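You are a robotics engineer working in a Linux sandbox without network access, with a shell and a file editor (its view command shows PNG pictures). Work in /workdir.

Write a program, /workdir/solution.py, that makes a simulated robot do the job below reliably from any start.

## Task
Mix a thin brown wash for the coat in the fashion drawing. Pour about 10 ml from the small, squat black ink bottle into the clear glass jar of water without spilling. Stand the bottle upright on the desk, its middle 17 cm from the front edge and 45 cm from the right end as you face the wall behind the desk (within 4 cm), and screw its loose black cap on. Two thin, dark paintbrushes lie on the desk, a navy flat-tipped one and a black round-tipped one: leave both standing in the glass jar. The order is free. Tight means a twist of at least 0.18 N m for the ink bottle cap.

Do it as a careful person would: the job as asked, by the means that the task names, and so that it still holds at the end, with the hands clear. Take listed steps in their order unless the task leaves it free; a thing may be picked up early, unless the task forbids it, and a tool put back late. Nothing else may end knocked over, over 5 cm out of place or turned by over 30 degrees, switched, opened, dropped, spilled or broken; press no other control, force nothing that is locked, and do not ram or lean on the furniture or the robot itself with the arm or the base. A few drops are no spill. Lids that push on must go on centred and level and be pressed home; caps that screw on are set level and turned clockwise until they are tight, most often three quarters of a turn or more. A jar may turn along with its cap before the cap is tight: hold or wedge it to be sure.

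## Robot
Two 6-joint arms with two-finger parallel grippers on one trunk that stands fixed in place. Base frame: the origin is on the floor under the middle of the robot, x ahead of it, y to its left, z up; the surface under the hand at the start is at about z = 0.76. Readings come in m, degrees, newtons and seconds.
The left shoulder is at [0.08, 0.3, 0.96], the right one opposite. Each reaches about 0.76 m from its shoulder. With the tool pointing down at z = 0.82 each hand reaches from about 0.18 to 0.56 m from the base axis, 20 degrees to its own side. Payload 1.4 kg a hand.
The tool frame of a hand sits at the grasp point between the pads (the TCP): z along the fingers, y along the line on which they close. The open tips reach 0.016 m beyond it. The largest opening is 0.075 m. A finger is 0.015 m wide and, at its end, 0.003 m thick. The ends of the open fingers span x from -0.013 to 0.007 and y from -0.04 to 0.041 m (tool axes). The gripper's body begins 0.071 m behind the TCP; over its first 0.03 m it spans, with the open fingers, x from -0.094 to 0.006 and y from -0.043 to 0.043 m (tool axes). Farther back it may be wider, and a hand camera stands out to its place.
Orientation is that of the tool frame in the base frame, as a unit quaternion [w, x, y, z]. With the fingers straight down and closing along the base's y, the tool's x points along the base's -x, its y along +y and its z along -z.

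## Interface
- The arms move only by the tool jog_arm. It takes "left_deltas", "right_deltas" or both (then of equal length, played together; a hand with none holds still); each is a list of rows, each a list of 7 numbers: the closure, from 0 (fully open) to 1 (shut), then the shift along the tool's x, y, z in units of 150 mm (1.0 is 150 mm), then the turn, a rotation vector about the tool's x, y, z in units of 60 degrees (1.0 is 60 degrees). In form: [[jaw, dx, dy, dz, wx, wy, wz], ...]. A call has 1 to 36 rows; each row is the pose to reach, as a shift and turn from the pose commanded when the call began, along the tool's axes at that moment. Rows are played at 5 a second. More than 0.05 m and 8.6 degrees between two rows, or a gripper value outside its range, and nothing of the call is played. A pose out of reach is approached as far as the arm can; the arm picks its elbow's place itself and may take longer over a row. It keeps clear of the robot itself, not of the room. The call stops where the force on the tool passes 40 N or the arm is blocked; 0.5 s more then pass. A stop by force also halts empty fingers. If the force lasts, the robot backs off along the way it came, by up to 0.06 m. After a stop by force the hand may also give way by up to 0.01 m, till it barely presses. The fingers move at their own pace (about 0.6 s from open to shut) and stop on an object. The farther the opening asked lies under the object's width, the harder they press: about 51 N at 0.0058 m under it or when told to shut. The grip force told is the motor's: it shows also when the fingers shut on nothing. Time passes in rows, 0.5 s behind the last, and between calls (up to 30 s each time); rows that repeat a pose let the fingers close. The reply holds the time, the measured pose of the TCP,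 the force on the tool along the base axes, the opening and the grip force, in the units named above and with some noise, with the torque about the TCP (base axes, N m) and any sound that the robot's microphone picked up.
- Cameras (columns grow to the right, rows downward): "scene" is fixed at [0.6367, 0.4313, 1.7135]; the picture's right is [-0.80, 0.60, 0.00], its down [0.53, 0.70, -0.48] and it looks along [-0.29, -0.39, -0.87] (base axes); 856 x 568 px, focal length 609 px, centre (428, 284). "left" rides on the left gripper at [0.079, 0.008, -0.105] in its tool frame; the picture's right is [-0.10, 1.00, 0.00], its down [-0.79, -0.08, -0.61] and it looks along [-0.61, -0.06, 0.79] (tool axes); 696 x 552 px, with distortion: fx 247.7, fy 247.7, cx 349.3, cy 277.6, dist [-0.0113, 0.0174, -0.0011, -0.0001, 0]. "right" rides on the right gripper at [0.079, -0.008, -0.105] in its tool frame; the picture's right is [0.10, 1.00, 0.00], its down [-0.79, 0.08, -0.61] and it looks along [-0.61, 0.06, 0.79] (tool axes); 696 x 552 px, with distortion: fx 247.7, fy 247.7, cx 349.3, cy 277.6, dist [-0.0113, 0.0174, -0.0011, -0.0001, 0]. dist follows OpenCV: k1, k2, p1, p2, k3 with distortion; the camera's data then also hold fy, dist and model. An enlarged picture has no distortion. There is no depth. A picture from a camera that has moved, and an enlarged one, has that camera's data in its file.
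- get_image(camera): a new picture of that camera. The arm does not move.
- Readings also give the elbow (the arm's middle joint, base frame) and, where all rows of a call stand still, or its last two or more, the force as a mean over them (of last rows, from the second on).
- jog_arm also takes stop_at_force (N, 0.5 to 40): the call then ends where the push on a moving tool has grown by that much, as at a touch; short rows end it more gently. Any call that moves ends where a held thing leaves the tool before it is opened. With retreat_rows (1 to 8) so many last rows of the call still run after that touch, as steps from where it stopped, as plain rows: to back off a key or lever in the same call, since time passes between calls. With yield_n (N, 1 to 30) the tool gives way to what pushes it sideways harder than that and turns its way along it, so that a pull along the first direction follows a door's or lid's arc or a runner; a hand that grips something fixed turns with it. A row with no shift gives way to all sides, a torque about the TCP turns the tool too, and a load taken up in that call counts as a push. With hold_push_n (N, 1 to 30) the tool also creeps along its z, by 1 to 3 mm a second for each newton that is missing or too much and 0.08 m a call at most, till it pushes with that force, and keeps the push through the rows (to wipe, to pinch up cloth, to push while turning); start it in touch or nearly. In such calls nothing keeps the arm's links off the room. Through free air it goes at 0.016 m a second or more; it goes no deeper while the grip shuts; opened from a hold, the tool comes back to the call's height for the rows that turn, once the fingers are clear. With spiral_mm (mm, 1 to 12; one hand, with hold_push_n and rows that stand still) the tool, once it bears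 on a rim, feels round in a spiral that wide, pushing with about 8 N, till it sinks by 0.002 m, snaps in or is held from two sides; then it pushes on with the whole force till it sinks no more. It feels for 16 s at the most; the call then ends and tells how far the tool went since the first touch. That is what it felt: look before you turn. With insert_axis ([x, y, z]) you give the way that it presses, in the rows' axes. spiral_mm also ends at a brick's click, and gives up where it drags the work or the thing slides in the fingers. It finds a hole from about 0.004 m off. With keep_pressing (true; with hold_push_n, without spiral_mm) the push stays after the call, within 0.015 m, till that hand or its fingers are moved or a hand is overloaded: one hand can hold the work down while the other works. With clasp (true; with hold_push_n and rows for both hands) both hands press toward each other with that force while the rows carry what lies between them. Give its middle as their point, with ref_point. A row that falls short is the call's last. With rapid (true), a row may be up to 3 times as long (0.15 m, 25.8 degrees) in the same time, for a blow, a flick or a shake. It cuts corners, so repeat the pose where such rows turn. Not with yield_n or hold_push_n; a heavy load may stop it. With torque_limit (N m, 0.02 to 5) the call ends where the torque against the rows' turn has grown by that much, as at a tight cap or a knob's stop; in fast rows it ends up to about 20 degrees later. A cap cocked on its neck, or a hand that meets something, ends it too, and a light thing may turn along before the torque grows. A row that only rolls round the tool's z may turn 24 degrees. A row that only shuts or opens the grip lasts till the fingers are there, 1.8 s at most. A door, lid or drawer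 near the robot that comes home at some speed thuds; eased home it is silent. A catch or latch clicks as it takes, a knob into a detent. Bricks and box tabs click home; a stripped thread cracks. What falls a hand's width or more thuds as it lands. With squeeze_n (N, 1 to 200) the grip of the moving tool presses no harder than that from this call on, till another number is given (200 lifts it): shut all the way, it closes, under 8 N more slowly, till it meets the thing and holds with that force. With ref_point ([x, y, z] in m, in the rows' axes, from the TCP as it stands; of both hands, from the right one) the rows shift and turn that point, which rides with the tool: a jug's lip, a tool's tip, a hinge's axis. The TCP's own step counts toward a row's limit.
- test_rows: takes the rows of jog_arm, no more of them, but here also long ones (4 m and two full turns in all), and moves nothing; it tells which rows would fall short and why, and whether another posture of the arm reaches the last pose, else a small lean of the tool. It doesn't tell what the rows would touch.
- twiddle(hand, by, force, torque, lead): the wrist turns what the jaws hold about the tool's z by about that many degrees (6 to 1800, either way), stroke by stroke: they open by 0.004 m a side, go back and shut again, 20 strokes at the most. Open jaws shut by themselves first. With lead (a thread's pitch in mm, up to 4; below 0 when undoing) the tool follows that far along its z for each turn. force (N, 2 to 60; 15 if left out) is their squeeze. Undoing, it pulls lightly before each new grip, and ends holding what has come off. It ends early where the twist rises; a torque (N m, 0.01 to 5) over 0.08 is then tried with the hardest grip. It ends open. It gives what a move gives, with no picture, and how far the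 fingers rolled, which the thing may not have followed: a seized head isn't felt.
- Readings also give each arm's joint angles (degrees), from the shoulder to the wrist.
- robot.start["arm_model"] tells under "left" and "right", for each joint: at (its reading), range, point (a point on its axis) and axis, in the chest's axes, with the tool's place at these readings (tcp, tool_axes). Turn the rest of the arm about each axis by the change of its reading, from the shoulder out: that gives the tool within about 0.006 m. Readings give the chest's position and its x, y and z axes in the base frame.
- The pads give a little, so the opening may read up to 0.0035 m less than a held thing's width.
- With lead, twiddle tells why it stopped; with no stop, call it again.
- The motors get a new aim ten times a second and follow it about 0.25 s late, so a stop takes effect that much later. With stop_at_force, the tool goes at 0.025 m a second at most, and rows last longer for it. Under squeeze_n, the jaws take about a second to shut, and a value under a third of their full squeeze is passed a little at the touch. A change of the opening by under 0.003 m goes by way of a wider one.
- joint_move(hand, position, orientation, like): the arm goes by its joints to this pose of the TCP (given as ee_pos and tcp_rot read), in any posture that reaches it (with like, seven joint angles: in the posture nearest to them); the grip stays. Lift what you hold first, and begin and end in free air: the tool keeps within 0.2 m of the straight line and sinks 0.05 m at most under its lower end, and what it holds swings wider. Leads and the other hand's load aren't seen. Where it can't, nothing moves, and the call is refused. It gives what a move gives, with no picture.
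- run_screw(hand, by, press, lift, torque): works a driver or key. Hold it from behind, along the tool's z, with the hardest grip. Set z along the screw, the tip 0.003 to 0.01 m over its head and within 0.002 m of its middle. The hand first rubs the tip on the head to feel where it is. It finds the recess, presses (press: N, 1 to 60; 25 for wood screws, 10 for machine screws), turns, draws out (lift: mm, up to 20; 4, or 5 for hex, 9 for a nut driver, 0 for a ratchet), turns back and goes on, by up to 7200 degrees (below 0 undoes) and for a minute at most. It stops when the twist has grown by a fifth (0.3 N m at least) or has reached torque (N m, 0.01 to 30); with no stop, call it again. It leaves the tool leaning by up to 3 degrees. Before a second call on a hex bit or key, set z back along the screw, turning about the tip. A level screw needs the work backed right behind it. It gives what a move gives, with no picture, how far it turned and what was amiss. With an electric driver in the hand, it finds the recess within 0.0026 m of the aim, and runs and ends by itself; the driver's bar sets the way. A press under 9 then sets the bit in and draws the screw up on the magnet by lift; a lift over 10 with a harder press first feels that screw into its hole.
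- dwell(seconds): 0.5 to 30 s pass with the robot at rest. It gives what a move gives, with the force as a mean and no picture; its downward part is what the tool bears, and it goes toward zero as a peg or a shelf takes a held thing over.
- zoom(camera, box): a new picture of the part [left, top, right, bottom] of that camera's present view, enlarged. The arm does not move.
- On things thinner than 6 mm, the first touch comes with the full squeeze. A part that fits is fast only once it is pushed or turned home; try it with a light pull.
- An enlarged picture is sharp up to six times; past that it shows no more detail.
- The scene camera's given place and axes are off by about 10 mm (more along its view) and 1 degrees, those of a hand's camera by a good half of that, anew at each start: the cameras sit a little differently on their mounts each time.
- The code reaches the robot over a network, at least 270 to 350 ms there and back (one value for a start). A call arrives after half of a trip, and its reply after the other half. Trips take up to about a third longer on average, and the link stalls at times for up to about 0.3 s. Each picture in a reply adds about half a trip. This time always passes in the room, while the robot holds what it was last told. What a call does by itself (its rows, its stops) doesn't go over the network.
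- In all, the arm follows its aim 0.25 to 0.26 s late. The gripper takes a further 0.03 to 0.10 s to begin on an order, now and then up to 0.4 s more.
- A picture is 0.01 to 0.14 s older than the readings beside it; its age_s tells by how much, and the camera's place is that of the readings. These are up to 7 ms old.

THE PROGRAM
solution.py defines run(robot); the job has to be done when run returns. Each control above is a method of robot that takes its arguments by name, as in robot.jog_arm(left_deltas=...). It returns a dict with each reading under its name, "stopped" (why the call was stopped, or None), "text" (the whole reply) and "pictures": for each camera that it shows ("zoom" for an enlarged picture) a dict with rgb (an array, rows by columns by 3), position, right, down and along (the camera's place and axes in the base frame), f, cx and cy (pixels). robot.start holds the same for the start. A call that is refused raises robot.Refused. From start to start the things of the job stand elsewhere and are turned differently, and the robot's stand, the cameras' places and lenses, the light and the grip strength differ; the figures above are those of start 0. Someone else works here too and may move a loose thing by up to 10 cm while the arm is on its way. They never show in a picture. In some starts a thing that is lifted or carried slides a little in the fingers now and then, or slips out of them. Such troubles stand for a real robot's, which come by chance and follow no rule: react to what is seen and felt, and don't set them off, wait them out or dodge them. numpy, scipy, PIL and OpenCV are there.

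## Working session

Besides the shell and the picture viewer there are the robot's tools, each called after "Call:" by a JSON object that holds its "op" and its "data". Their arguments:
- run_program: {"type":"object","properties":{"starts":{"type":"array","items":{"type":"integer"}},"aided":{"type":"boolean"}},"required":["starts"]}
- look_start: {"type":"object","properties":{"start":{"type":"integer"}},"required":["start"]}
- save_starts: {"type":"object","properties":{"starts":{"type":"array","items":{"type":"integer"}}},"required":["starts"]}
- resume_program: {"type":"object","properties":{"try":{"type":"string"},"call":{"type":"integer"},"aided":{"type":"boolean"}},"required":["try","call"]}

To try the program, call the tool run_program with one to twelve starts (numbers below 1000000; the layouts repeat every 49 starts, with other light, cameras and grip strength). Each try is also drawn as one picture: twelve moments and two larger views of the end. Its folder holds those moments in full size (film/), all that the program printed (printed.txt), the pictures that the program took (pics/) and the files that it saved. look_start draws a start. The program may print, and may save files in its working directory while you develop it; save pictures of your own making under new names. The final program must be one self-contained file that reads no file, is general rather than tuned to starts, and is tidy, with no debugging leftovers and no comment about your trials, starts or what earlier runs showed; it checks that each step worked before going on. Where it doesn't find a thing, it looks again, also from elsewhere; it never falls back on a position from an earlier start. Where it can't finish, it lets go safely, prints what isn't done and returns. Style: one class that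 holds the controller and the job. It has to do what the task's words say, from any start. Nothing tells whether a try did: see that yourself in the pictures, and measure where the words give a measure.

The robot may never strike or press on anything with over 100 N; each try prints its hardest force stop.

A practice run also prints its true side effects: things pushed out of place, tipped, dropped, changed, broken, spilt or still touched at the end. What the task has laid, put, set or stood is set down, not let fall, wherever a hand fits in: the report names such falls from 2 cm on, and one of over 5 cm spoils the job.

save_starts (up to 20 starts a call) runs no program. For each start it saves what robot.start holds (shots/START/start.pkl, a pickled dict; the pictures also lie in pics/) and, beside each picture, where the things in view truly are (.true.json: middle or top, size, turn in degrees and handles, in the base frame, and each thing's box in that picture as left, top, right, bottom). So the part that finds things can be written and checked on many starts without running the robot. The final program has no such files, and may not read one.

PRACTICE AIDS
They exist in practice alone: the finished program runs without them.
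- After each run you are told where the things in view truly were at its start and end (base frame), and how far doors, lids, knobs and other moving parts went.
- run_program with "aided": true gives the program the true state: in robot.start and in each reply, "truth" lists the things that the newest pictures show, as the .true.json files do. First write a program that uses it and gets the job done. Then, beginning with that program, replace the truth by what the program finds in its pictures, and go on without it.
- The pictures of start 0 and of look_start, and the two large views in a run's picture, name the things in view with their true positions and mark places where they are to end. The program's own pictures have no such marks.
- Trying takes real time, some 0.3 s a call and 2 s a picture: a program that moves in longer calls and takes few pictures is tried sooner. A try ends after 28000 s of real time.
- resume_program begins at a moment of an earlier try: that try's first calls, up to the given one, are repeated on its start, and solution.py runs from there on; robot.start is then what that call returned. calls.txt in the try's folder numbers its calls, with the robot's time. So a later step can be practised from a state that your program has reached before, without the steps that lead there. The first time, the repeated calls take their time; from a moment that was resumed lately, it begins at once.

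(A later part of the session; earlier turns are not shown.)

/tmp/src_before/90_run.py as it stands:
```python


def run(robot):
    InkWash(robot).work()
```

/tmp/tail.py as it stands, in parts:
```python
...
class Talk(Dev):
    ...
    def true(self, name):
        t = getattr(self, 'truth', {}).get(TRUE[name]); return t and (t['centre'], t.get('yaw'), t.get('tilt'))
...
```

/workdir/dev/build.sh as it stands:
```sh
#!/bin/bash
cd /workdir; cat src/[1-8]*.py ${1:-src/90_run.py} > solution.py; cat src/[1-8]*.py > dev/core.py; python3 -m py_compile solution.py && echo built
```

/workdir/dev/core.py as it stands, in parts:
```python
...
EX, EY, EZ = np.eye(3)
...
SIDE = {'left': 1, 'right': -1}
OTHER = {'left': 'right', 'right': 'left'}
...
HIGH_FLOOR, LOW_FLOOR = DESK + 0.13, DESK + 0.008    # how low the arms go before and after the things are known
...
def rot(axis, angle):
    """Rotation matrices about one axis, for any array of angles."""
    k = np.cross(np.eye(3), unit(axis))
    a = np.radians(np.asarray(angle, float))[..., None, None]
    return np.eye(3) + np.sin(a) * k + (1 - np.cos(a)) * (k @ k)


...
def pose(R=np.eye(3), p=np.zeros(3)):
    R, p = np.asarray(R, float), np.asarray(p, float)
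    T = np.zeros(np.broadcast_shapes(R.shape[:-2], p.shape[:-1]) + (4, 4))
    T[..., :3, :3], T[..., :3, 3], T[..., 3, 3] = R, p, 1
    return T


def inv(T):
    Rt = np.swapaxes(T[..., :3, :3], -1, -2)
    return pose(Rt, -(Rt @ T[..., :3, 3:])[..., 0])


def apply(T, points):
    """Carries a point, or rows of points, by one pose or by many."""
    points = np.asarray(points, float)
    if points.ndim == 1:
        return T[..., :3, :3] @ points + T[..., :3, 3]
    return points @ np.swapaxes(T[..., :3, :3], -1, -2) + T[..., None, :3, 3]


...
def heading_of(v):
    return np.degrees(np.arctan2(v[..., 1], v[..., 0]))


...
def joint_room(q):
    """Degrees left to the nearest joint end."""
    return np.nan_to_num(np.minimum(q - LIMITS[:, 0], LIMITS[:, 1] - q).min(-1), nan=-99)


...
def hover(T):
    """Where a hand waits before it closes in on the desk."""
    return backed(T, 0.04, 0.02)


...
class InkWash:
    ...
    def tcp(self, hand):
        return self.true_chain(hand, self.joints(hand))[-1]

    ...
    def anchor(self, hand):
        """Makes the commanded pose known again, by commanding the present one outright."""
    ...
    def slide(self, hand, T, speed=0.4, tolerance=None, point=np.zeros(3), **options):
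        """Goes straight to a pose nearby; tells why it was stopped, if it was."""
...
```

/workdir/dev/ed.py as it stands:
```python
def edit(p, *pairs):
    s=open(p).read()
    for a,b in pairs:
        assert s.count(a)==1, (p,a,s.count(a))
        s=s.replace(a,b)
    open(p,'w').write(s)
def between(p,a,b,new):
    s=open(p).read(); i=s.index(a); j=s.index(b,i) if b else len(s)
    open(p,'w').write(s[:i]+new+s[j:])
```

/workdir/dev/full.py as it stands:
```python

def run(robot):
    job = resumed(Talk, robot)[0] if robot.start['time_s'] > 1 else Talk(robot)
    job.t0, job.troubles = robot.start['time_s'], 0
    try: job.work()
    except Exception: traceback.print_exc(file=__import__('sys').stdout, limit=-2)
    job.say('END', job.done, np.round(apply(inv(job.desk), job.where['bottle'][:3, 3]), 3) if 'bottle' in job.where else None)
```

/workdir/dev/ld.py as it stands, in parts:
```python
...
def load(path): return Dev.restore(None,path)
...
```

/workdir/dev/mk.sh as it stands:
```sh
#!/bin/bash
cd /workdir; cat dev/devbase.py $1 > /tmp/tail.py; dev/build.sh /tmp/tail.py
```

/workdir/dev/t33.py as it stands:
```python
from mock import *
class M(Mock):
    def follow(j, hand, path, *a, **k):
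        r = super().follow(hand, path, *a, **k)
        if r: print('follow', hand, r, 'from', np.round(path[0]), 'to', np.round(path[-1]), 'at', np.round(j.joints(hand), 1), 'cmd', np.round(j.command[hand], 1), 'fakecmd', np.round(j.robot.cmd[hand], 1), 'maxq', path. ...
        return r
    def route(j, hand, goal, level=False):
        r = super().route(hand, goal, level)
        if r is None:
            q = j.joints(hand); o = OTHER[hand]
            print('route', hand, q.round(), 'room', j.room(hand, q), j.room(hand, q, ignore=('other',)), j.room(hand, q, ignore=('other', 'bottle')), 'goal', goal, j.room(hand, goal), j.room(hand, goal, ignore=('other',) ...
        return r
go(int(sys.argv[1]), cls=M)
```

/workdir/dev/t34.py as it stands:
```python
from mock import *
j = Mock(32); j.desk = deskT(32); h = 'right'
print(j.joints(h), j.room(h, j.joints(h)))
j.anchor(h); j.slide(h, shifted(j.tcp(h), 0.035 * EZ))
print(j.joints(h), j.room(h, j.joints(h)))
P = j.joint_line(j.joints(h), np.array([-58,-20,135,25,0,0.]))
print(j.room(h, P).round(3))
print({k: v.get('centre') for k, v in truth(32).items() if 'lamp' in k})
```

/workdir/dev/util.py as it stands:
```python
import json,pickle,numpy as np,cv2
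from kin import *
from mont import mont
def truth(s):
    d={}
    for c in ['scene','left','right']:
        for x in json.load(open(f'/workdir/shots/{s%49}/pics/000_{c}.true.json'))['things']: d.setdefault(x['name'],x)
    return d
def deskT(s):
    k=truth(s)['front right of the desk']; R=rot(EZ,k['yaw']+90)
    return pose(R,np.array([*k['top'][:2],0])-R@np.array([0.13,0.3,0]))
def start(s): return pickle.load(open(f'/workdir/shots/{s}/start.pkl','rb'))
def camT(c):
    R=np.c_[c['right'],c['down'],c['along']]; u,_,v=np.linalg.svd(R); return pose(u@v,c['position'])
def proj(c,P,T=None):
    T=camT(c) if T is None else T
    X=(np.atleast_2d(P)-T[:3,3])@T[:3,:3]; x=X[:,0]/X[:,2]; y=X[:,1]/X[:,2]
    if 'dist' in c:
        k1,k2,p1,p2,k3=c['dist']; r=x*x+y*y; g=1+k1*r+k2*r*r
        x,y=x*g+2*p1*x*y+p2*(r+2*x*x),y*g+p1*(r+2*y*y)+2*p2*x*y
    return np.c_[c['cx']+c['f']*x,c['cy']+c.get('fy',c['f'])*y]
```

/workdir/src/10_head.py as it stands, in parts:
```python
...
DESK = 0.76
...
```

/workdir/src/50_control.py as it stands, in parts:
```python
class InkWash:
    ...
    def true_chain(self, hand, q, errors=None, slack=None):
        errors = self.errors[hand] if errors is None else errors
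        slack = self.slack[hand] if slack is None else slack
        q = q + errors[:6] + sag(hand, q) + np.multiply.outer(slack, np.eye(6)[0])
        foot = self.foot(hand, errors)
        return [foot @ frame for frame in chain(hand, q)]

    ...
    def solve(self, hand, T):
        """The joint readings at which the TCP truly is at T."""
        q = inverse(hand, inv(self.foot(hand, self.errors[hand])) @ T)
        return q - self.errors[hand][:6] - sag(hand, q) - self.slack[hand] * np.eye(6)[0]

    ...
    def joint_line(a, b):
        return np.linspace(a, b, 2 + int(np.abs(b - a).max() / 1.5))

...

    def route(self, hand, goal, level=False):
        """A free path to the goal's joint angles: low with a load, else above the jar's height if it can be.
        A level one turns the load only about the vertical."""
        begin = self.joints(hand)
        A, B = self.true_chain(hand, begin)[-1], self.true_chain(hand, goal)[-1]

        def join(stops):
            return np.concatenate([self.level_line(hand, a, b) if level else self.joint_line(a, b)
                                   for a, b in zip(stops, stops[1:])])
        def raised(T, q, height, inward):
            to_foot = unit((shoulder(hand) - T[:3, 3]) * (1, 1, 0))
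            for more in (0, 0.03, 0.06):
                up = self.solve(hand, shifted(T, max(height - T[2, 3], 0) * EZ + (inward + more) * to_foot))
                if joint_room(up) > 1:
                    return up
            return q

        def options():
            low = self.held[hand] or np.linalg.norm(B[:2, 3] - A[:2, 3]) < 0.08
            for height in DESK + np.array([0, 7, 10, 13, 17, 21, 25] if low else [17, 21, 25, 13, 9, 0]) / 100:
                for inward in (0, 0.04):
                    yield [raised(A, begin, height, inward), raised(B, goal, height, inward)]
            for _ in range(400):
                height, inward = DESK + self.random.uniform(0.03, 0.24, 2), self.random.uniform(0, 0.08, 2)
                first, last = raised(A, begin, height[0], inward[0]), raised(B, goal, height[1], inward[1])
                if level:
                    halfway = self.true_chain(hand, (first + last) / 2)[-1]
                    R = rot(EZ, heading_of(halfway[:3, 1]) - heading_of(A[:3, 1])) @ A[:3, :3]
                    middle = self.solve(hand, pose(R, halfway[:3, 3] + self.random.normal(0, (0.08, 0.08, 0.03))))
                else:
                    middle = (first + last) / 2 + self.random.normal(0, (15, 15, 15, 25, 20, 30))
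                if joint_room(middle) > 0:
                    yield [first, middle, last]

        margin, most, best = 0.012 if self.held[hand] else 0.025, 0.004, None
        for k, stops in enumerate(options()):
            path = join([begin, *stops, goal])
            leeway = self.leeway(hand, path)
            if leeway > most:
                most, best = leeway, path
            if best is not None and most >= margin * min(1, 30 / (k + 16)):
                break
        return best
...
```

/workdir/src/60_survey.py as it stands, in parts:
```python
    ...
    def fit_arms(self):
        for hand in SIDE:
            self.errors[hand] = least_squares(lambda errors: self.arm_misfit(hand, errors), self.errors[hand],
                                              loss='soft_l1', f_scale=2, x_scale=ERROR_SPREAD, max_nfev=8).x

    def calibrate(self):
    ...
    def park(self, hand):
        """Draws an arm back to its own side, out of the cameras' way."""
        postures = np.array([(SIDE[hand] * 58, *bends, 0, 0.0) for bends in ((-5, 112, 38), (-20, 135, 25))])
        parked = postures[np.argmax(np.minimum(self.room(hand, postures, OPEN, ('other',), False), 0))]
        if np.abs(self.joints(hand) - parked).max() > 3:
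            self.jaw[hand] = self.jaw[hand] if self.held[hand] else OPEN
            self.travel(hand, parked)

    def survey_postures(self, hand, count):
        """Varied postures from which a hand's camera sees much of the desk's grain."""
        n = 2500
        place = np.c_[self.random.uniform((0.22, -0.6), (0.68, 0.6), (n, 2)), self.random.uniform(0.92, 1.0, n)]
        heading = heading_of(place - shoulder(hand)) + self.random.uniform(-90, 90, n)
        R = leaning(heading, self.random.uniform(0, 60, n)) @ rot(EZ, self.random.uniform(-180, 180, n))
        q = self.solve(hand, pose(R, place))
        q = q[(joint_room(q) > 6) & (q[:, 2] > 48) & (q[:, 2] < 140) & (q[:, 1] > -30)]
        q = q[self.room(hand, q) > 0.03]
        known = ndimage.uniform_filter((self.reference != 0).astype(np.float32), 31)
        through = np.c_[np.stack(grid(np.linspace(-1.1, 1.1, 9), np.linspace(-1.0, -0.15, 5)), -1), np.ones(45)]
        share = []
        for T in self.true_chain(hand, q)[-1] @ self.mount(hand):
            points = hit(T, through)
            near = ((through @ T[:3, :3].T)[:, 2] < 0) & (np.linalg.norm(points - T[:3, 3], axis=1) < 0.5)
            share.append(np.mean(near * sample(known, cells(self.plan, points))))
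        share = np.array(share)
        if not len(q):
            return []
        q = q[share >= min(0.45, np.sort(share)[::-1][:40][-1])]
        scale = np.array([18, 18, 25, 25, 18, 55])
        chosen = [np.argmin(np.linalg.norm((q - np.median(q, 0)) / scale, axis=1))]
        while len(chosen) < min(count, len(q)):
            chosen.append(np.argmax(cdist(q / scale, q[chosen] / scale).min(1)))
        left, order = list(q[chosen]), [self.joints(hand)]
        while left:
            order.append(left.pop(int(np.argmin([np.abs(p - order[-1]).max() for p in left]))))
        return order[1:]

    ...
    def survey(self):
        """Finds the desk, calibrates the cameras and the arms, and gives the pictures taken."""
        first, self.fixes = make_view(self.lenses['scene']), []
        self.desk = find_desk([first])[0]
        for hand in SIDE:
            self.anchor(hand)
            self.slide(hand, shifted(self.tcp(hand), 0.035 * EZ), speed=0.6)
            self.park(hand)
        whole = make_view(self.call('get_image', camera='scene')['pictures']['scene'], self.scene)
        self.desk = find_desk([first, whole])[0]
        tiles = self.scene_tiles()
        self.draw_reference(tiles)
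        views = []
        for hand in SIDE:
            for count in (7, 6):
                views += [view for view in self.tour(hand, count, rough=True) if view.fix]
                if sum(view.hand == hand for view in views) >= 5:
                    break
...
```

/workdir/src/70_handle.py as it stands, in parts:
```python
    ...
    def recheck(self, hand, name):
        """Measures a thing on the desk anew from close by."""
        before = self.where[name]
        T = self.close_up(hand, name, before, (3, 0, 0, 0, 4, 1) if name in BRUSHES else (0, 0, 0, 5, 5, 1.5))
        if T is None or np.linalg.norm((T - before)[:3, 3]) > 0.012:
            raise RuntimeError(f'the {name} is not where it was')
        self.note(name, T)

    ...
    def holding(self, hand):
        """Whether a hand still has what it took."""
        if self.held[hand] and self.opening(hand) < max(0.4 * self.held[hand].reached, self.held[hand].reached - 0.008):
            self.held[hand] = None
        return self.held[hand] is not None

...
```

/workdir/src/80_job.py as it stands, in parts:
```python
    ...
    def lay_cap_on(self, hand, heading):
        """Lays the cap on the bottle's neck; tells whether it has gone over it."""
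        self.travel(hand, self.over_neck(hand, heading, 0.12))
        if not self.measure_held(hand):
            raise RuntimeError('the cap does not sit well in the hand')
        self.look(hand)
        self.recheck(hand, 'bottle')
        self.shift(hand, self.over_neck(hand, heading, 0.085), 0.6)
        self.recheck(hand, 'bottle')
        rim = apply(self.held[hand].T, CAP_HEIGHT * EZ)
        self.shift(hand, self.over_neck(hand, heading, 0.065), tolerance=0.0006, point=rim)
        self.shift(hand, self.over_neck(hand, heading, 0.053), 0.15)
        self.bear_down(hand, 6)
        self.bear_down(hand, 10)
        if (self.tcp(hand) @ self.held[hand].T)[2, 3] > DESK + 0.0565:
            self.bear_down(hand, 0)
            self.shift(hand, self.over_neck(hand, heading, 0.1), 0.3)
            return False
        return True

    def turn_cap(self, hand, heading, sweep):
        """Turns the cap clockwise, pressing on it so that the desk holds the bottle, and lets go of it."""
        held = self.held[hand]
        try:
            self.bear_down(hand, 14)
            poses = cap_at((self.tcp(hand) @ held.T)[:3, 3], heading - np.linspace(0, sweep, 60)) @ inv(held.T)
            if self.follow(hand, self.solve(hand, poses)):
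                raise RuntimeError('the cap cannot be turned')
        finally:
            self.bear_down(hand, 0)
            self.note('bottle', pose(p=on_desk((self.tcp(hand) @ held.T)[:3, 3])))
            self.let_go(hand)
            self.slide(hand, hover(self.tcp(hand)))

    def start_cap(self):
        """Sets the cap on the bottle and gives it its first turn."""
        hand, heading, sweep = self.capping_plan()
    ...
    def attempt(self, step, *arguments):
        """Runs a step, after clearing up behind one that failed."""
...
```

View /workdir/runs/012_start32/film.png

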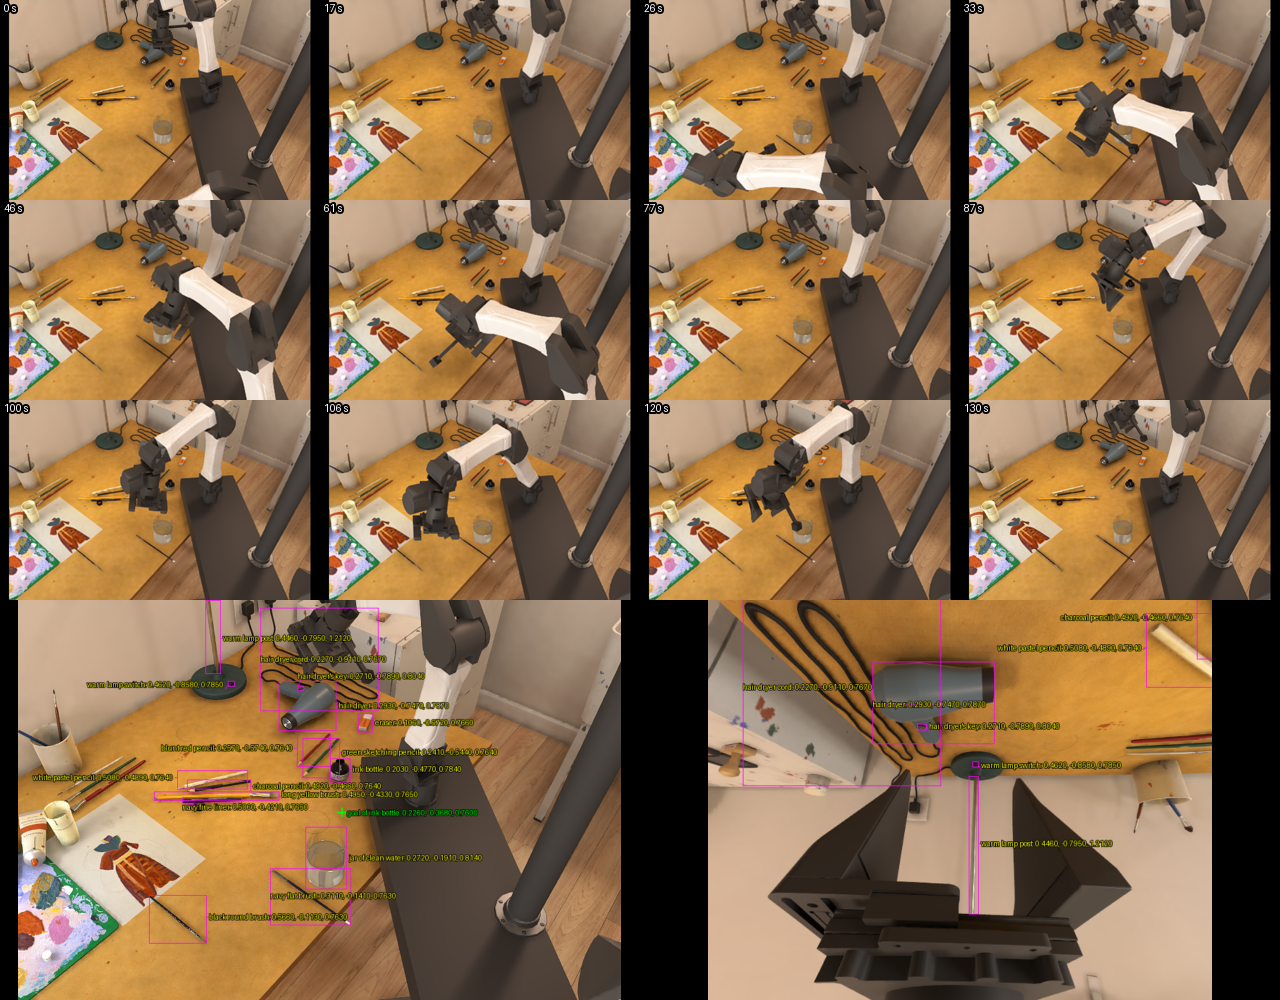

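```bash
cd /workdir/dev; export OMP_NUM_THREADS=1; cat > t35.py <<'EOF'
from ld import *
import glob, json
seen = {}
for s in range(49):
    for f in glob.glob(f'/workdir/shots/{s}/pics/*.true.json'):
        d = json.load(open(f)); d = d if isinstance(d, list) else d.get('things', d)
        for t in d:
            if isinstance(t, dict) and 'lamp' in t.get('name', ''):
                c = t.get('centre') or t.get('top')
                seen.setdefault(t['name'], []).append((s, apply(inv(deskT(s)), np.array(c)).round(3), t.get('size')))
for k, v in seen.items(): print(k, len(v), v[:2])
EOF
python t35.py
```

```text
warm lamp switch 3 [(32, array([0.684, 0.27 , 0.785]), None), (32, array([0.684, 0.27 , 0.785]), None)]
warm lamp head 3 [(43, array([0.314, 0.42 , 1.281]), None), (43, array([0.314, 0.42 , 1.281]), None)]
```

```bash
cd /workdir && python - <<'EOF'
import sys; sys.path.insert(0,'dev')
from ed import *
between('src/10_head.py', "KEEP_OUT = ", "\n# The things.", """KEEP_OUT = (((0.24, 0.32, 1.215), (2, 0.53, 3)), ((0.42, 0.1, 1.215), (2, 0.53, 3)), ((0.24, 1.5, 1.1), (2, 3, 3)),
            ((0.52, -2, 0), (2, 3, DESK + 0.11)), ((0.39, -2, 0), (2, 0.35, DESK + 0.07)), ((0.64, -2, 0), (2, 3, 3)),
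            ((0.1, -2, 0), (2, -0.03, DESK + 0.12)))
""")
EOF
dev/build.sh; cd dev; export OMP_NUM_THREADS=1; python t34.py; (python mock.py 32 & python mock.py 43; wait); cd ..; dev/mk.sh dev/full.py
```

```text
built
[-61.981  24.652  97.195  58.06    0.586 -61.805] [-0.027]
[-62.     22.646  91.828  65.6     0.6   -61.8  ] [-0.022]
[-0.022 -0.019 -0.016 -0.018 -0.02  -0.022 -0.025 -0.026 -0.026 -0.025 -0.022 -0.019 -0.015 -0.014 -0.016 -0.017 -0.019 -0.019 -0.019 -0.018 -0.016 -0.013 -0.009 -0.008 -0.008 -0.008 -0.008 -0.008
 -0.007 -0.006 -0.005 -0.003 -0.     0.003  0.006  0.009  0.013  0.016  0.02   0.024  0.028  0.029  0.029]
{'warm lamp switch': [0.462, -0.858, 0.785]}
The job is done.
43 8 bottle:l8 nodragr cap:l40 cap:l0 brace1.5l black :l10 navy b:l0 navy b:l10 calls 152 T 458 cpu 11 [ 2. 22.]
32 5 bottle:r8 noobs nodragl cap:r35 cap:r0 brace1.0r TROUBLE the right hand finds no free way calls 99 T 293 cpu 16 [ 39. 240.]
built
```

```bash
cd /workdir; dev/build.sh; cd dev; export OMP_NUM_THREADS=1; TB=1 python t33.py 32 2>&1 | grep -v '^    '
```

```text
built
Traceback (most recent call last):
  File "/workdir/dev/mock.py", line 87, in attempt
  File "/workdir/dev/mock.py", line 74, in tighten_cap
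  File "/workdir/dev/core.py", line 2057, in tighten_cap
  File "/workdir/dev/core.py", line 1270, in park
  File "/workdir/dev/core.py", line 1109, in travel
RuntimeError: the right hand finds no free way
route right [-14.  45.  86.  69. -36.  60.] room [0.006] [0.006] [0.006] goal [-58. -20. 135.  25.   0.   0.] [0.029] [0.029] [0.029] [[ 0.71  0.71  0.   -0.21]
 [-0.71  0.71  0.   -0.57]
 [ 0.    0.    1.    0.  ]
 [ 0.    0.    0.    1.  ]] 0.0406 tcp [ 0.43  -0.259  0.865] [ 0.423 -0.139  0.797] [-43.  53.  80.   7.  35.  34.] {'jar': (array([ 0.272, -0.191,  0.76 ]), 0.042, 0.87), 'bottle': (array([ 0.424, -0.225,  0.76 ]), 0.024, 0.811)}
32 5 bottle:r8 noobs nodragl cap:r35 cap:r0 brace1.0r TROUBLE the right hand finds no free way calls 99 T 293 cpu 19 [ 39. 240.]
```

```bash
cd /workdir && python - <<'EOF'
import sys; sys.path.insert(0,'dev')
from ed import *
edit('src/60_survey.py', ("""    def survey_postures(self""", '''    def park_both(self, first):
        """Draws both arms back; the second goes first if it is in the way."""
        try:
            self.park(first)
        except RuntimeError:
            self.park(OTHER[first])
            self.park(first)
        self.park(OTHER[first])

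    def survey_postures(self'''))
edit('src/80_job.py', ("""        self.recheck(hand, 'bottle')
        self.park(hand)
        self.park(other)
""", """        self.recheck(hand, 'bottle')
        self.park_both(hand)
"""), ("""                self.slide(hand, hover(self.tcp(hand)))
            self.park(hand)
        self.where.clear()
""", """                self.slide(hand, hover(self.tcp(hand)))
        self.park_both('right')
        self.where.clear()
"""), ("""            self.anchor(hand)
            if self.holding(hand):
                spots =""", """            self.anchor(hand)
            if self.holding(hand):
                if not self.held[OTHER[hand]]:
                    self.park(OTHER[hand])
                spots ="""),
("""        for hand in SIDE:
            self.attempt(self.park, hand)
""", """        self.attempt(self.park_both, 'right')
"""))
edit('src/70_handle.py', ("""        for hand in SIDE:
            self.park(hand)
        self.floor = HIGH_FLOOR
""", """        self.park_both('right')
        self.floor = HIGH_FLOOR
"""))
EOF
dev/build.sh; cd dev; export OMP_NUM_THREADS=1; TB=1 python t33.py 32 2>&1 | grep -v '^    '
```

```text
built
Traceback (most recent call last):
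  File "/workdir/dev/core.py", line 1275, in park_both
  File "/workdir/dev/core.py", line 1270, in park
  File "/workdir/dev/core.py", line 1109, in travel
RuntimeError: the right hand finds no free way

During handling of the above exception, another exception occurred:

Traceback (most recent call last):
  File "/workdir/dev/mock.py", line 87, in attempt
  File "/workdir/dev/mock.py", line 74, in tighten_cap
  File "/workdir/dev/core.py", line 2065, in tighten_cap
  File "/workdir/dev/core.py", line 1278, in park_both
  File "/workdir/dev/core.py", line 1270, in park
  File "/workdir/dev/core.py", line 1109, in travel
RuntimeError: the right hand finds no free way
route right [-14.  45.  86.  69. -36.  60.] room [0.006] [0.006] [0.006] goal [-58. -20. 135.  25.   0.   0.] [0.029] [0.029] [0.029] [[ 0.71  0.71  0.   -0.21]
 [-0.71  0.71  0.   -0.57]
 [ 0.    0.    1.    0.  ]
 [ 0.    0.    0.    1.  ]] 0.0406 tcp [ 0.43  -0.259  0.865] [ 0.423 -0.139  0.797] [-43.  53.  80.   7.  35.  34.] {'jar': (array([ 0.272, -0.191,  0.76 ]), 0.042, 0.87), 'bottle': (array([ 0.424, -0.225,  0.76 ]), 0.024, 0.811)}
route right [-14.  45.  86.  69. -36.  60.] room [0.006] [0.006] [0.006] goal [-58. -20. 135.  25.   0.   0.] [0.029] [0.029] [0.029] [[ 0.71  0.71  0.   -0.21]
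 [-0.71  0.71  0.   -0.57]
 [ 0.    0.    1.    0.  ]
 [ 0.    0.    0.    1.  ]] 0.0406 tcp [ 0.43  -0.259  0.865] [0.245 0.595 0.984] [ 58.  -5. 112.  38.   0.  -0.] {'jar': (array([ 0.272, -0.191,  0.76 ]), 0.042, 0.87), 'bottle': (array([ 0.424, -0.225,  0.76 ]), 0.024, 0.811)}
32 5 bottle:r8 noobs nodragl cap:r35 cap:r0 brace1.0r TROUBLE the right hand finds no free way calls 100 T 301 cpu 25 [ 39. 240.]
```

```bash
cd /workdir && python - <<'EOF'
import sys; sys.path.insert(0,'dev')
from ed import *
edit('src/50_control.py', ("""                    middle = (first + last) / 2 + self.random.normal(0, (15, 15, 15, 25, 20, 30))
""", """                    middle = first + (last - first) * self.random.uniform(0, 1, 6)
                    middle += self.random.normal(0, (15, 12, 12, 20, 15, 25))
"""))
EOF
dev/build.sh; cd dev; export OMP_NUM_THREADS=1; TB=1 python t33.py 32 2>&1 | grep -v '^    '; python mock.py 43 12 5; cd ..; dev/mk.sh dev/full.py
```

```text
built
Traceback (most recent call last):
  File "/workdir/dev/mock.py", line 87, in attempt
  File "/workdir/dev/mock.py", line 74, in tighten_cap
  File "/workdir/dev/core.py", line 2054, in tighten_cap
  File "/workdir/dev/core.py", line 1628, in close_in
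  File "/workdir/dev/core.py", line 1619, in approach
  File "/workdir/dev/core.py", line 1110, in travel
RuntimeError: the right hand finds no free way
route right [-58. -20. 135.  25.  -0.   0.] room [0.029] [0.029] [0.029] goal [-13.497  47.64   80.59   73.505 -34.747  56.056] [0.013] [0.013] [0.013] [[ 0.71  0.71  0.   -0.21]
 [-0.71  0.71  0.   -0.57]
 [ 0.    0.    1.    0.  ]
 [ 0.    0.    0.    1.  ]] 0.075 tcp [ 0.218 -0.55   0.944] [ 0.422 -0.139  0.797] [-43.  53.  80.   7.  35.  34.] {'jar': (array([ 0.272, -0.191,  0.76 ]), 0.042, 0.87), 'bottle': (array([ 0.424, -0.225,  0.76 ]), 0.024, 0.811)}
32 4 bottle:r8 noobs nodragl cap:r35 cap:r0 brace1.0r TROUBLE the right hand finds no free way calls 79 T 251 cpu 15 [ 39. 240.]
The job is done.
43 8 bottle:l8 nodragr cap:l40 cap:l0 brace1.5l black :l10 navy b:l0 navy b:l10 calls 152 T 464 cpu 14 [ 2. 22.]
The job is done.
12 8 bottle:r8 noobs cap:l43 brace1.1r bottle:r0 black :l10 navy b:r0 calls 137 T 421 cpu 11 [-0. -0.]
The job is done.
5 8 bottle:r49 bottle:r8 cap:l40 brace1.2l bottle:r30 black :l0 navy b:r20 noobs calls 155 T 452 cpu 10 [-0.  0.]
built
```

```bash
cd /workdir && python - <<'EOF'
import sys; sys.path.insert(0,'dev')
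from ed import *
between('src/50_control.py', "            for _ in range(400):", "        margin, most, best", '''            for _ in range(400 if level else 60):
                height, inward = DESK + self.random.uniform(0.03, 0.24, 2), self.random.uniform(0, 0.08, 2)
                first, last = raised(A, begin, height[0], inward[0]), raised(B, goal, height[1], inward[1])
                if level:
                    halfway = self.true_chain(hand, (first + last) / 2)[-1]
                    R = rot(EZ, heading_of(halfway[:3, 1]) - heading_of(A[:3, 1])) @ A[:3, :3]
                    middle = self.solve(hand, pose(R, halfway[:3, 3] + self.random.normal(0, (0.08, 0.08, 0.03))))
                else:
                    middle = self.posture_between(first, last)
                if joint_room(middle) > 0:
                    yield [first, middle, last]
            if not level:
                yield from self.detours(hand, begin, goal)

''')
edit('src/50_control.py', ("    def route(self, hand, goal, level=False):", '''    def posture_between(self, a, b):
        return a + (b - a) * self.random.uniform(0, 1, 6) + self.random.normal(0, (15, 12, 12, 20, 15, 25))

    def detours(self, hand, begin, goal):
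        """Stops on the way through a narrow place, found by growing a tree of free moves from either end."""
        trees = [[[begin]], [[goal]]]
        for _ in range(600):
            aim, reached = self.posture_between(begin, goal), []
            for tree in trees:
                stops = min(tree, key=lambda stops: np.abs(stops[-1] - aim).sum())
                line = self.joint_line(stops[-1], aim)
                room = self.room(hand, line)
                count = np.argmin(np.r_[room >= min(room[0], 0.008), False])
                if count > 3:
                    tree.append(stops + [line[count - 1]])
                    reached += tree[-1:] * (count == len(line))
            if len(reached) == 2:
                yield reached[0][1:] + reached[1][-2:0:-1]

    def route(self, hand, goal, level=False):'''))
EOF
dev/build.sh; cd dev; export OMP_NUM_THREADS=1; TB=1 python t33.py 32 2>&1 | grep -v '^    '; cd ..; dev/mk.sh dev/full.py
```

```text
built
Traceback (most recent call last):
  File "/workdir/dev/mock.py", line 94, in go
  File "/workdir/dev/core.py", line 2232, in work
  File "/workdir/dev/mock.py", line 87, in attempt
  File "/workdir/dev/mock.py", line 74, in tighten_cap
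  File "/workdir/dev/core.py", line 2074, in tighten_cap
  File "/workdir/dev/core.py", line 1648, in close_in
  File "/workdir/dev/core.py", line 1639, in approach
  File "/workdir/dev/core.py", line 1128, in travel
  File "/workdir/dev/t33.py", line 8, in route
  File "/workdir/dev/core.py", line 1031, in route
  File "/workdir/dev/core.py", line 1028, in options
  File "/workdir/dev/core.py", line 989, in detours
TypeError: can't multiply sequence by non-int of type 'numpy.bool'
32 4 bottle:r8 noobs nodragl cap:r35 cap:r0 brace1.0r calls 79 T 251 cpu 13 [ 39. 240.]
built
```

```bash
cd /workdir && python - <<'EOF'
import sys; sys.path.insert(0,'dev')
from ed import *
edit('src/50_control.py', ("""                    reached += tree[-1:] * (count == len(line))
""", """                    if count == len(line):
                        reached.append(tree[-1])
"""))
EOF
dev/build.sh; cd dev; export OMP_NUM_THREADS=1; TB=1 python t33.py 32 2>&1 | grep -v '^    '; cd ..; dev/mk.sh dev/full.py
```

```text
built
The job is done.
32 8 bottle:r8 noobs nodragl cap:r35 cap:r0 brace1.0r bottle:r0 black :r30 black :l0 navy b:r10 calls 174 T 548 cpu 47 [0. 0.]
built
```

Call:
{"op": "run_program", "data": {"starts": [72,64,81,92,50,51,54,59,96,74], "aided": true}}

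```text
start 72: the program ran to its end; ended at 1061 s after 411 calls; force stops 0; side effects: none; picture: runs/029_start72/film.png
truly, at the start (base frame, m): ink bottle middle [0.397, -0.324, 0.784], turned 180.0 degrees; jar of clean water middle [0.422, 0.117, 0.814], turned -177.0 degrees; front right of the desk top [0.33, -0.3, 0.76], turned -90.0 degrees; navy flat brush middle [0.269, 0.07, 0.763], turned -90.0 degrees; black round brush middle [0.43, 0.27, 0.763], turned 90.0 degrees; green sketching pencil middle [0.505, -0.264, 0.764], turned 7.0 degrees; blunt red pencil middle [0.537, -0.275, 0.764], turned 6.0 degrees; eraser middle [0.5, -0.45, 0.766], turned -70.0 degrees; cap of the burnt sienna tube middle [0.543, 0.469, 0.772], turned -90.0 degrees; coat study middle [0.645, 0.238, 0.76], its own corners [[0.498, 0.345, 0.76], [0.495, 0.135, 0.76], [0.792, 0.131, 0.76], [0.795, 0.341, 0.76]], 100% lying open; hair dryer middle [0.685, -0.371, 0.787], turned -91.0 degrees; green paint palette middle [0.655, 0.452, 0.762], turned -91.0 degrees; hair dryer's key middle [0.699, -0.416, 0.804], slid to -0.0 (shut 0.0, open 0.002); ink bottle cap middle [0.614, 0.042, 0.766], turned -90.0 degrees; charcoal pencil middle [0.628, -0.032, 0.764], turned -37.0 degrees; rinse cup middle [0.758, 0.283, 0.807], turned -90.0 degrees
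truly, at the end (base frame, m): ink bottle middle [0.375, -0.165, 0.784], turned -90.0 degrees; jar of clean water middle [0.422, 0.117, 0.814], turned -177.0 degrees; front right of the desk top [0.33, -0.3, 0.76], turned -90.0 degrees; navy flat brush middle [0.269, 0.07, 0.763], turned -90.0 degrees; black round brush middle [0.434, 0.131, 0.839], turned 107.0 degrees; ink bottle cap middle [0.375, -0.165, 0.804], turned 0.0 degrees; cap of the olive green tube middle [0.513, 0.639, 0.775], turned -101.0 degrees; long yellow brush middle [0.606, -0.006, 0.765], turned 131.0 degrees; tube of olive green paint middle [0.566, 0.629, 0.768], turned -101.0 degrees; cap of the burnt umber tube middle [0.503, 0.765, 0.775], turned -94.0 degrees; navy fine liner middle [0.606, 0.011, 0.765], turned -53.0 degrees; cap of the yellow ochre tube middle [0.541, 0.702, 0.775], turned -88.0 degrees; cap of the burnt sienna tube middle [0.543, 0.469, 0.772], turned -90.0 degrees; charcoal pencil middle [0.628, -0.032, 0.764], turned -37.0 degrees; tube of burnt umber paint middle [0.557, 0.761, 0.768], turned -94.0 degrees; tube of yellow ochre paint middle [0.595, 0.704, 0.768], turned -88.0 degrees
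truly, parts that move: hair dryer's key slides from 0 (shut) to 2 (open) mm: -0 at the start, -0 to -0 on the way, -0 at the end; warm lamp head turns from -35 (shut) to 35 (open) degrees: -0 at the start, -0 to -0 on the way, -0 at the end; warm lamp post turns from -50 (shut) to 50 (open) degrees: 0 at the start, 0 to 0 on the way, 0 at the end; sharpener's crank turns from 0 (shut) to 360 (open) degrees: 0 at the start, 0 to 0 on the way, 0 at the end; warm lamp switch slides from 0 (shut) to 3 (open) mm: -0 at the start, -0 to -0 on the way, -0 at the end
st):
  File "solution.py", line 1659, in pick
    self.hold(hand, name, self.where[name])
    ~~~~~~~~~^^^^^^^^^^^^^^^^^^^^^^^^^^^^^^
  File "solution.py", line 2404, in hold
    try: return super().hold(hand, name, *a, **k)
                ~~~~~~~~~~~~^^^^^^^^^^^^^^^^^^^^^
  File "solution.py", line 1610, in hold
    self.shut(hand, name, WIDTHS[name])
    ~~~~~~~~~^^^^^^^^^^^^^^^^^^^^^^^^^^
  File "solution.py", line 1606, in shut
    raise RuntimeError(f'the {hand} hand has missed the {name}')
RuntimeError: the right hand has missed the navy brush
Trouble: the right hand has missed the navy brush.
DUMP trouble351 after call 351 t 869.7
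DUMP stand_brush356 after call 356 t 885.4
[356 885s] > stand_brush navy brush
[356 885s] > look_around
[396 1008s] stock {'jar': [0.417, 0.116, 0.76], 'bottle': [0.368, -0.165, 0.76], 'navy brush': [0.363, 0.068, 0.762]} level 0.8222 cap z None
[404 1041s] standing navy brush False False
[404 1041s] > pick right navy brush
[405 1041s] jar 1 [ 1.8  3.3 -0. ]
[410 1057s] close right navy brush  sup 0.80 [-0.   2.4  0.1] [ 0.4 -0.  -0. ] at [0.363 0.071 0.762] tilt 90.0 ([0.269, 0.07, 0.763], -90.0, 90)
Traceback (most recent call last):
  File "solution.py", line 2445, in method
    return getattr(super(Talk, self), name)(*a, **k)
           ~~~~~~~~~~~~~~~~~~~~~~~~~~~~~~~~^^^^^^^^^
  File "solution.py", line 1658, in pick
    self.close_in(hand, name, grasp, WIDTHS[name] + CLEARANCE)
    ~~~~~~~~~~~~~^^^^^^^^^^^^^^^^^^^^^^^^^^^^^^^^^^^^^^^^^^^^^
  File "solution.py", line 1649, in close_in
    self.shift(hand, shifted(self.approach(hand, name, grasp, opening), 0.004 * EZ), tolerance=0.0012)
    ~~~~~~~~~~^^^^^^^^^^^^^^^^^^^^^^^^^^^^^^^^^^^^^^^^^^^^^^^^^^^^^^^^^^^^^^^^^^^^^^^^^^^^^^^^^^^^^^^^
  File "solution.py", line 1719, in shift
    raise RuntimeError(f'the {hand} hand was stopped: {stopped}')
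RuntimeError: the right hand was stopped: it fell short
Trouble: the right hand was stopped: it fell short.
DUMP trouble411 after call 411 t 1061.0
Traceback (most recent call last):
  File "solution.py", line 2233, in work
    self.attempt(*step)
    ~~~~~~~~~~~~^^^^^^^
  File "solution.py", line 2426, in attempt
    if self.now['time_s'] - self.t0 > LIMIT: raise SystemError('time')
                                             ^^^^^^^^^^^^^^^^^^^^^^^^^
SystemError: time
[411 1061s] END {'desk surveyed', 'cap tight', 'ink poured', 'cap on', 'black brush in the jar', 'bottle in its place', 'cap screwed down'} [0.18  0.443 0.76 ]

start 64: the program did not end by itself; ended at 144 s after 58 calls; force stops 0; side effects: none; picture: runs/029_start64/film.png
truly, at the start (base frame, m): ink bottle middle [0.451, -0.356, 0.784], turned 164.0 degrees; jar of clean water middle [0.476, 0.05, 0.814], turned 75.0 degrees; front right of the desk top [0.38, -0.3, 0.76], turned -90.0 degrees; navy flat brush middle [0.319, 0.07, 0.763], turned -90.0 degrees; black round brush middle [0.48, 0.27, 0.763], turned 90.0 degrees; green sketching pencil middle [0.555, -0.264, 0.764], turned 7.0 degrees; blunt red pencil middle [0.587, -0.275, 0.764], turned 6.0 degrees; eraser middle [0.55, -0.45, 0.766], turned -70.0 degrees; coat study middle [0.695, 0.238, 0.76], its own corners [[0.548, 0.345, 0.76], [0.545, 0.135, 0.76], [0.842, 0.131, 0.76], [0.845, 0.341, 0.76]], 100% lying open; hair dryer middle [0.735, -0.371, 0.787], turned -91.0 degrees; green paint palette middle [0.705, 0.452, 0.762], turned -91.0 degrees; hair dryer's key middle [0.749, -0.416, 0.804], slid to -0.0 (shut 0.0, open 0.002); ink bottle cap middle [0.664, 0.042, 0.766], turned -90.0 degrees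; cap of the olive green tube middle [0.563, 0.639, 0.775], turned -101.0 degrees; long yellow brush middle [0.656, -0.006, 0.765], turned 132.0 degrees; charcoal pencil middle [0.678, -0.032, 0.764], turned -37.0 degrees
truly, at the end (base frame, m): ink bottle middle [0.451, -0.356, 0.784], turned 164.0 degrees; jar of clean water middle [0.476, 0.05, 0.814], turned 75.0 degrees; front right of the desk top [0.38, -0.3, 0.76], turned -90.0 degrees; navy flat brush middle [0.319, 0.07, 0.763], turned -90.0 degrees; black round brush middle [0.48, 0.27, 0.763], turned 90.0 degrees; cap of the olive green tube middle [0.563, 0.639, 0.775], turned -101.0 degrees; eraser middle [0.55, -0.45, 0.766], turned -70.0 degrees; cap of the burnt umber tube middle [0.553, 0.765, 0.775], turned -94.0 degrees; tube of olive green paint middle [0.616, 0.629, 0.768], turned -101.0 degrees; cap of the yellow ochre tube middle [0.591, 0.702, 0.775], turned -88.0 degrees; cap of the burnt sienna tube middle [0.593, 0.469, 0.772], turned -90.0 degrees; tube of burnt umber paint middle [0.607, 0.761, 0.768], turned -94.0 degrees
truly, parts that move: hair dryer's key slides from 0 (shut) to 2 (open) mm: -0 at the start, -0 to -0 on the way, -0 at the end; warm lamp head turns from -35 (shut) to 35 (open) degrees: -0 at the start, -0 to -0 on the way, -0 at the end

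start 81: the program ran to its end; ended at 726 s after 223 calls; force stops 0; side effects: none; picture: runs/029_start81/film.png
truly, at the start (base frame, m): ink bottle middle [0.203, -0.477, 0.784], turned -76.0 degrees; jar of clean water middle [0.272, -0.191, 0.814], turned -101.0 degrees; front right of the desk top [0.092, -0.445, 0.76], turned -135.0 degrees; navy flat brush middle [0.311, -0.141, 0.763], turned -135.0 degrees; black round brush middle [0.566, -0.113, 0.763], turned 45.0 degrees; eraser middle [0.106, -0.672, 0.766], turned -115.0 degrees; blunt red pencil middle [0.257, -0.574, 0.764], turned -39.0 degrees; green sketching pencil middle [0.241, -0.544, 0.764], turned -38.0 degrees; hair dryer middle [0.293, -0.747, 0.787], turned -136.0 degrees; hair dryer's key middle [0.271, -0.789, 0.804], slid to -0.0 (shut 0.0, open 0.002); hair dryer cord middle [0.227, -0.911, 0.767]; charcoal pencil middle [0.492, -0.466, 0.764], turned -82.0 degrees; white pastel pencil middle [0.508, -0.489, 0.764], turned -75.0 degrees; warm lamp switch middle [0.462, -0.858, 0.785], slid to -0.0 (shut 0.0, open 0.003); long yellow brush middle [0.495, -0.433, 0.765], turned 87.0 degrees; navy fine liner middle [0.506, -0.421, 0.765], turned -93.0 degrees
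truly, at the end (base frame, m): ink bottle middle [0.21, -0.432, 0.784], turned 134.0 degrees; jar of clean water middle [0.272, -0.191, 0.814], turned -101.0 degrees; navy flat brush middle [0.311, -0.141, 0.763], turned -135.0 degrees; black round brush middle [0.566, -0.113, 0.763], turned 45.0 degrees; green sketching pencil middle [0.241, -0.544, 0.764], turned -38.0 degrees; blunt red pencil middle [0.257, -0.574, 0.764], turned -39.0 degrees; eraser middle [0.106, -0.672, 0.766], turned -115.0 degrees; long yellow brush middle [0.495, -0.433, 0.765], turned 87.0 degrees; charcoal pencil middle [0.492, -0.466, 0.764], turned -82.0 degrees; white pastel pencil middle [0.508, -0.489, 0.764], turned -75.0 degrees; navy fine liner middle [0.506, -0.421, 0.765], turned -93.0 degrees; hair dryer middle [0.293, -0.747, 0.787], turned -136.0 degrees; ink bottle cap middle [0.535, -0.404, 0.766], turned -135.0 degrees; hair dryer's key middle [0.271, -0.789, 0.804], slid to -0.0 (shut 0.0, open 0.002)
truly, parts that move: hair dryer's key slides from 0 (shut) to 2 (open) mm: -0 at the start, -0 to -0 on the way, -0 at the end; warm lamp switch slides from 0 (shut) to 3 (open) mm: -0 at the start, -0 to -0 on the way, -0 at the end; warm lamp head turns from -35 (shut) to 35 (open) degrees: -0 at the start, -0 to -0 on the way, -0 at the end; warm lamp post turns from -50 (shut) to 50 (open) degrees: 0 at the start, 0 to 0 on the way, 0 at the end
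hod
    return getattr(super(Talk, self), name)(*a, **k)
           ~~~~~~~~~~~~~~~~~~~~~~~~~~~~~~~~^^^^^^^^^
  File "solution.py", line 1658, in pick
    self.close_in(hand, name, grasp, WIDTHS[name] + CLEARANCE)
    ~~~~~~~~~~~~~^^^^^^^^^^^^^^^^^^^^^^^^^^^^^^^^^^^^^^^^^^^^^
  File "solution.py", line 1649, in close_in
    self.shift(hand, shifted(self.approach(hand, name, grasp, opening), 0.004 * EZ), tolerance=0.0012)
    ~~~~~~~~~~^^^^^^^^^^^^^^^^^^^^^^^^^^^^^^^^^^^^^^^^^^^^^^^^^^^^^^^^^^^^^^^^^^^^^^^^^^^^^^^^^^^^^^^^
  File "solution.py", line 1719, in shift
    raise RuntimeError(f'the {hand} hand was stopped: {stopped}')
RuntimeError: the right hand was stopped: it fell short
Trouble: the right hand was stopped: it fell short.
DUMP trouble176 after call 176 t 569.4
DUMP pour180 after call 180 t 578.1
[180 578s] > pour
[180 578s] > look_around
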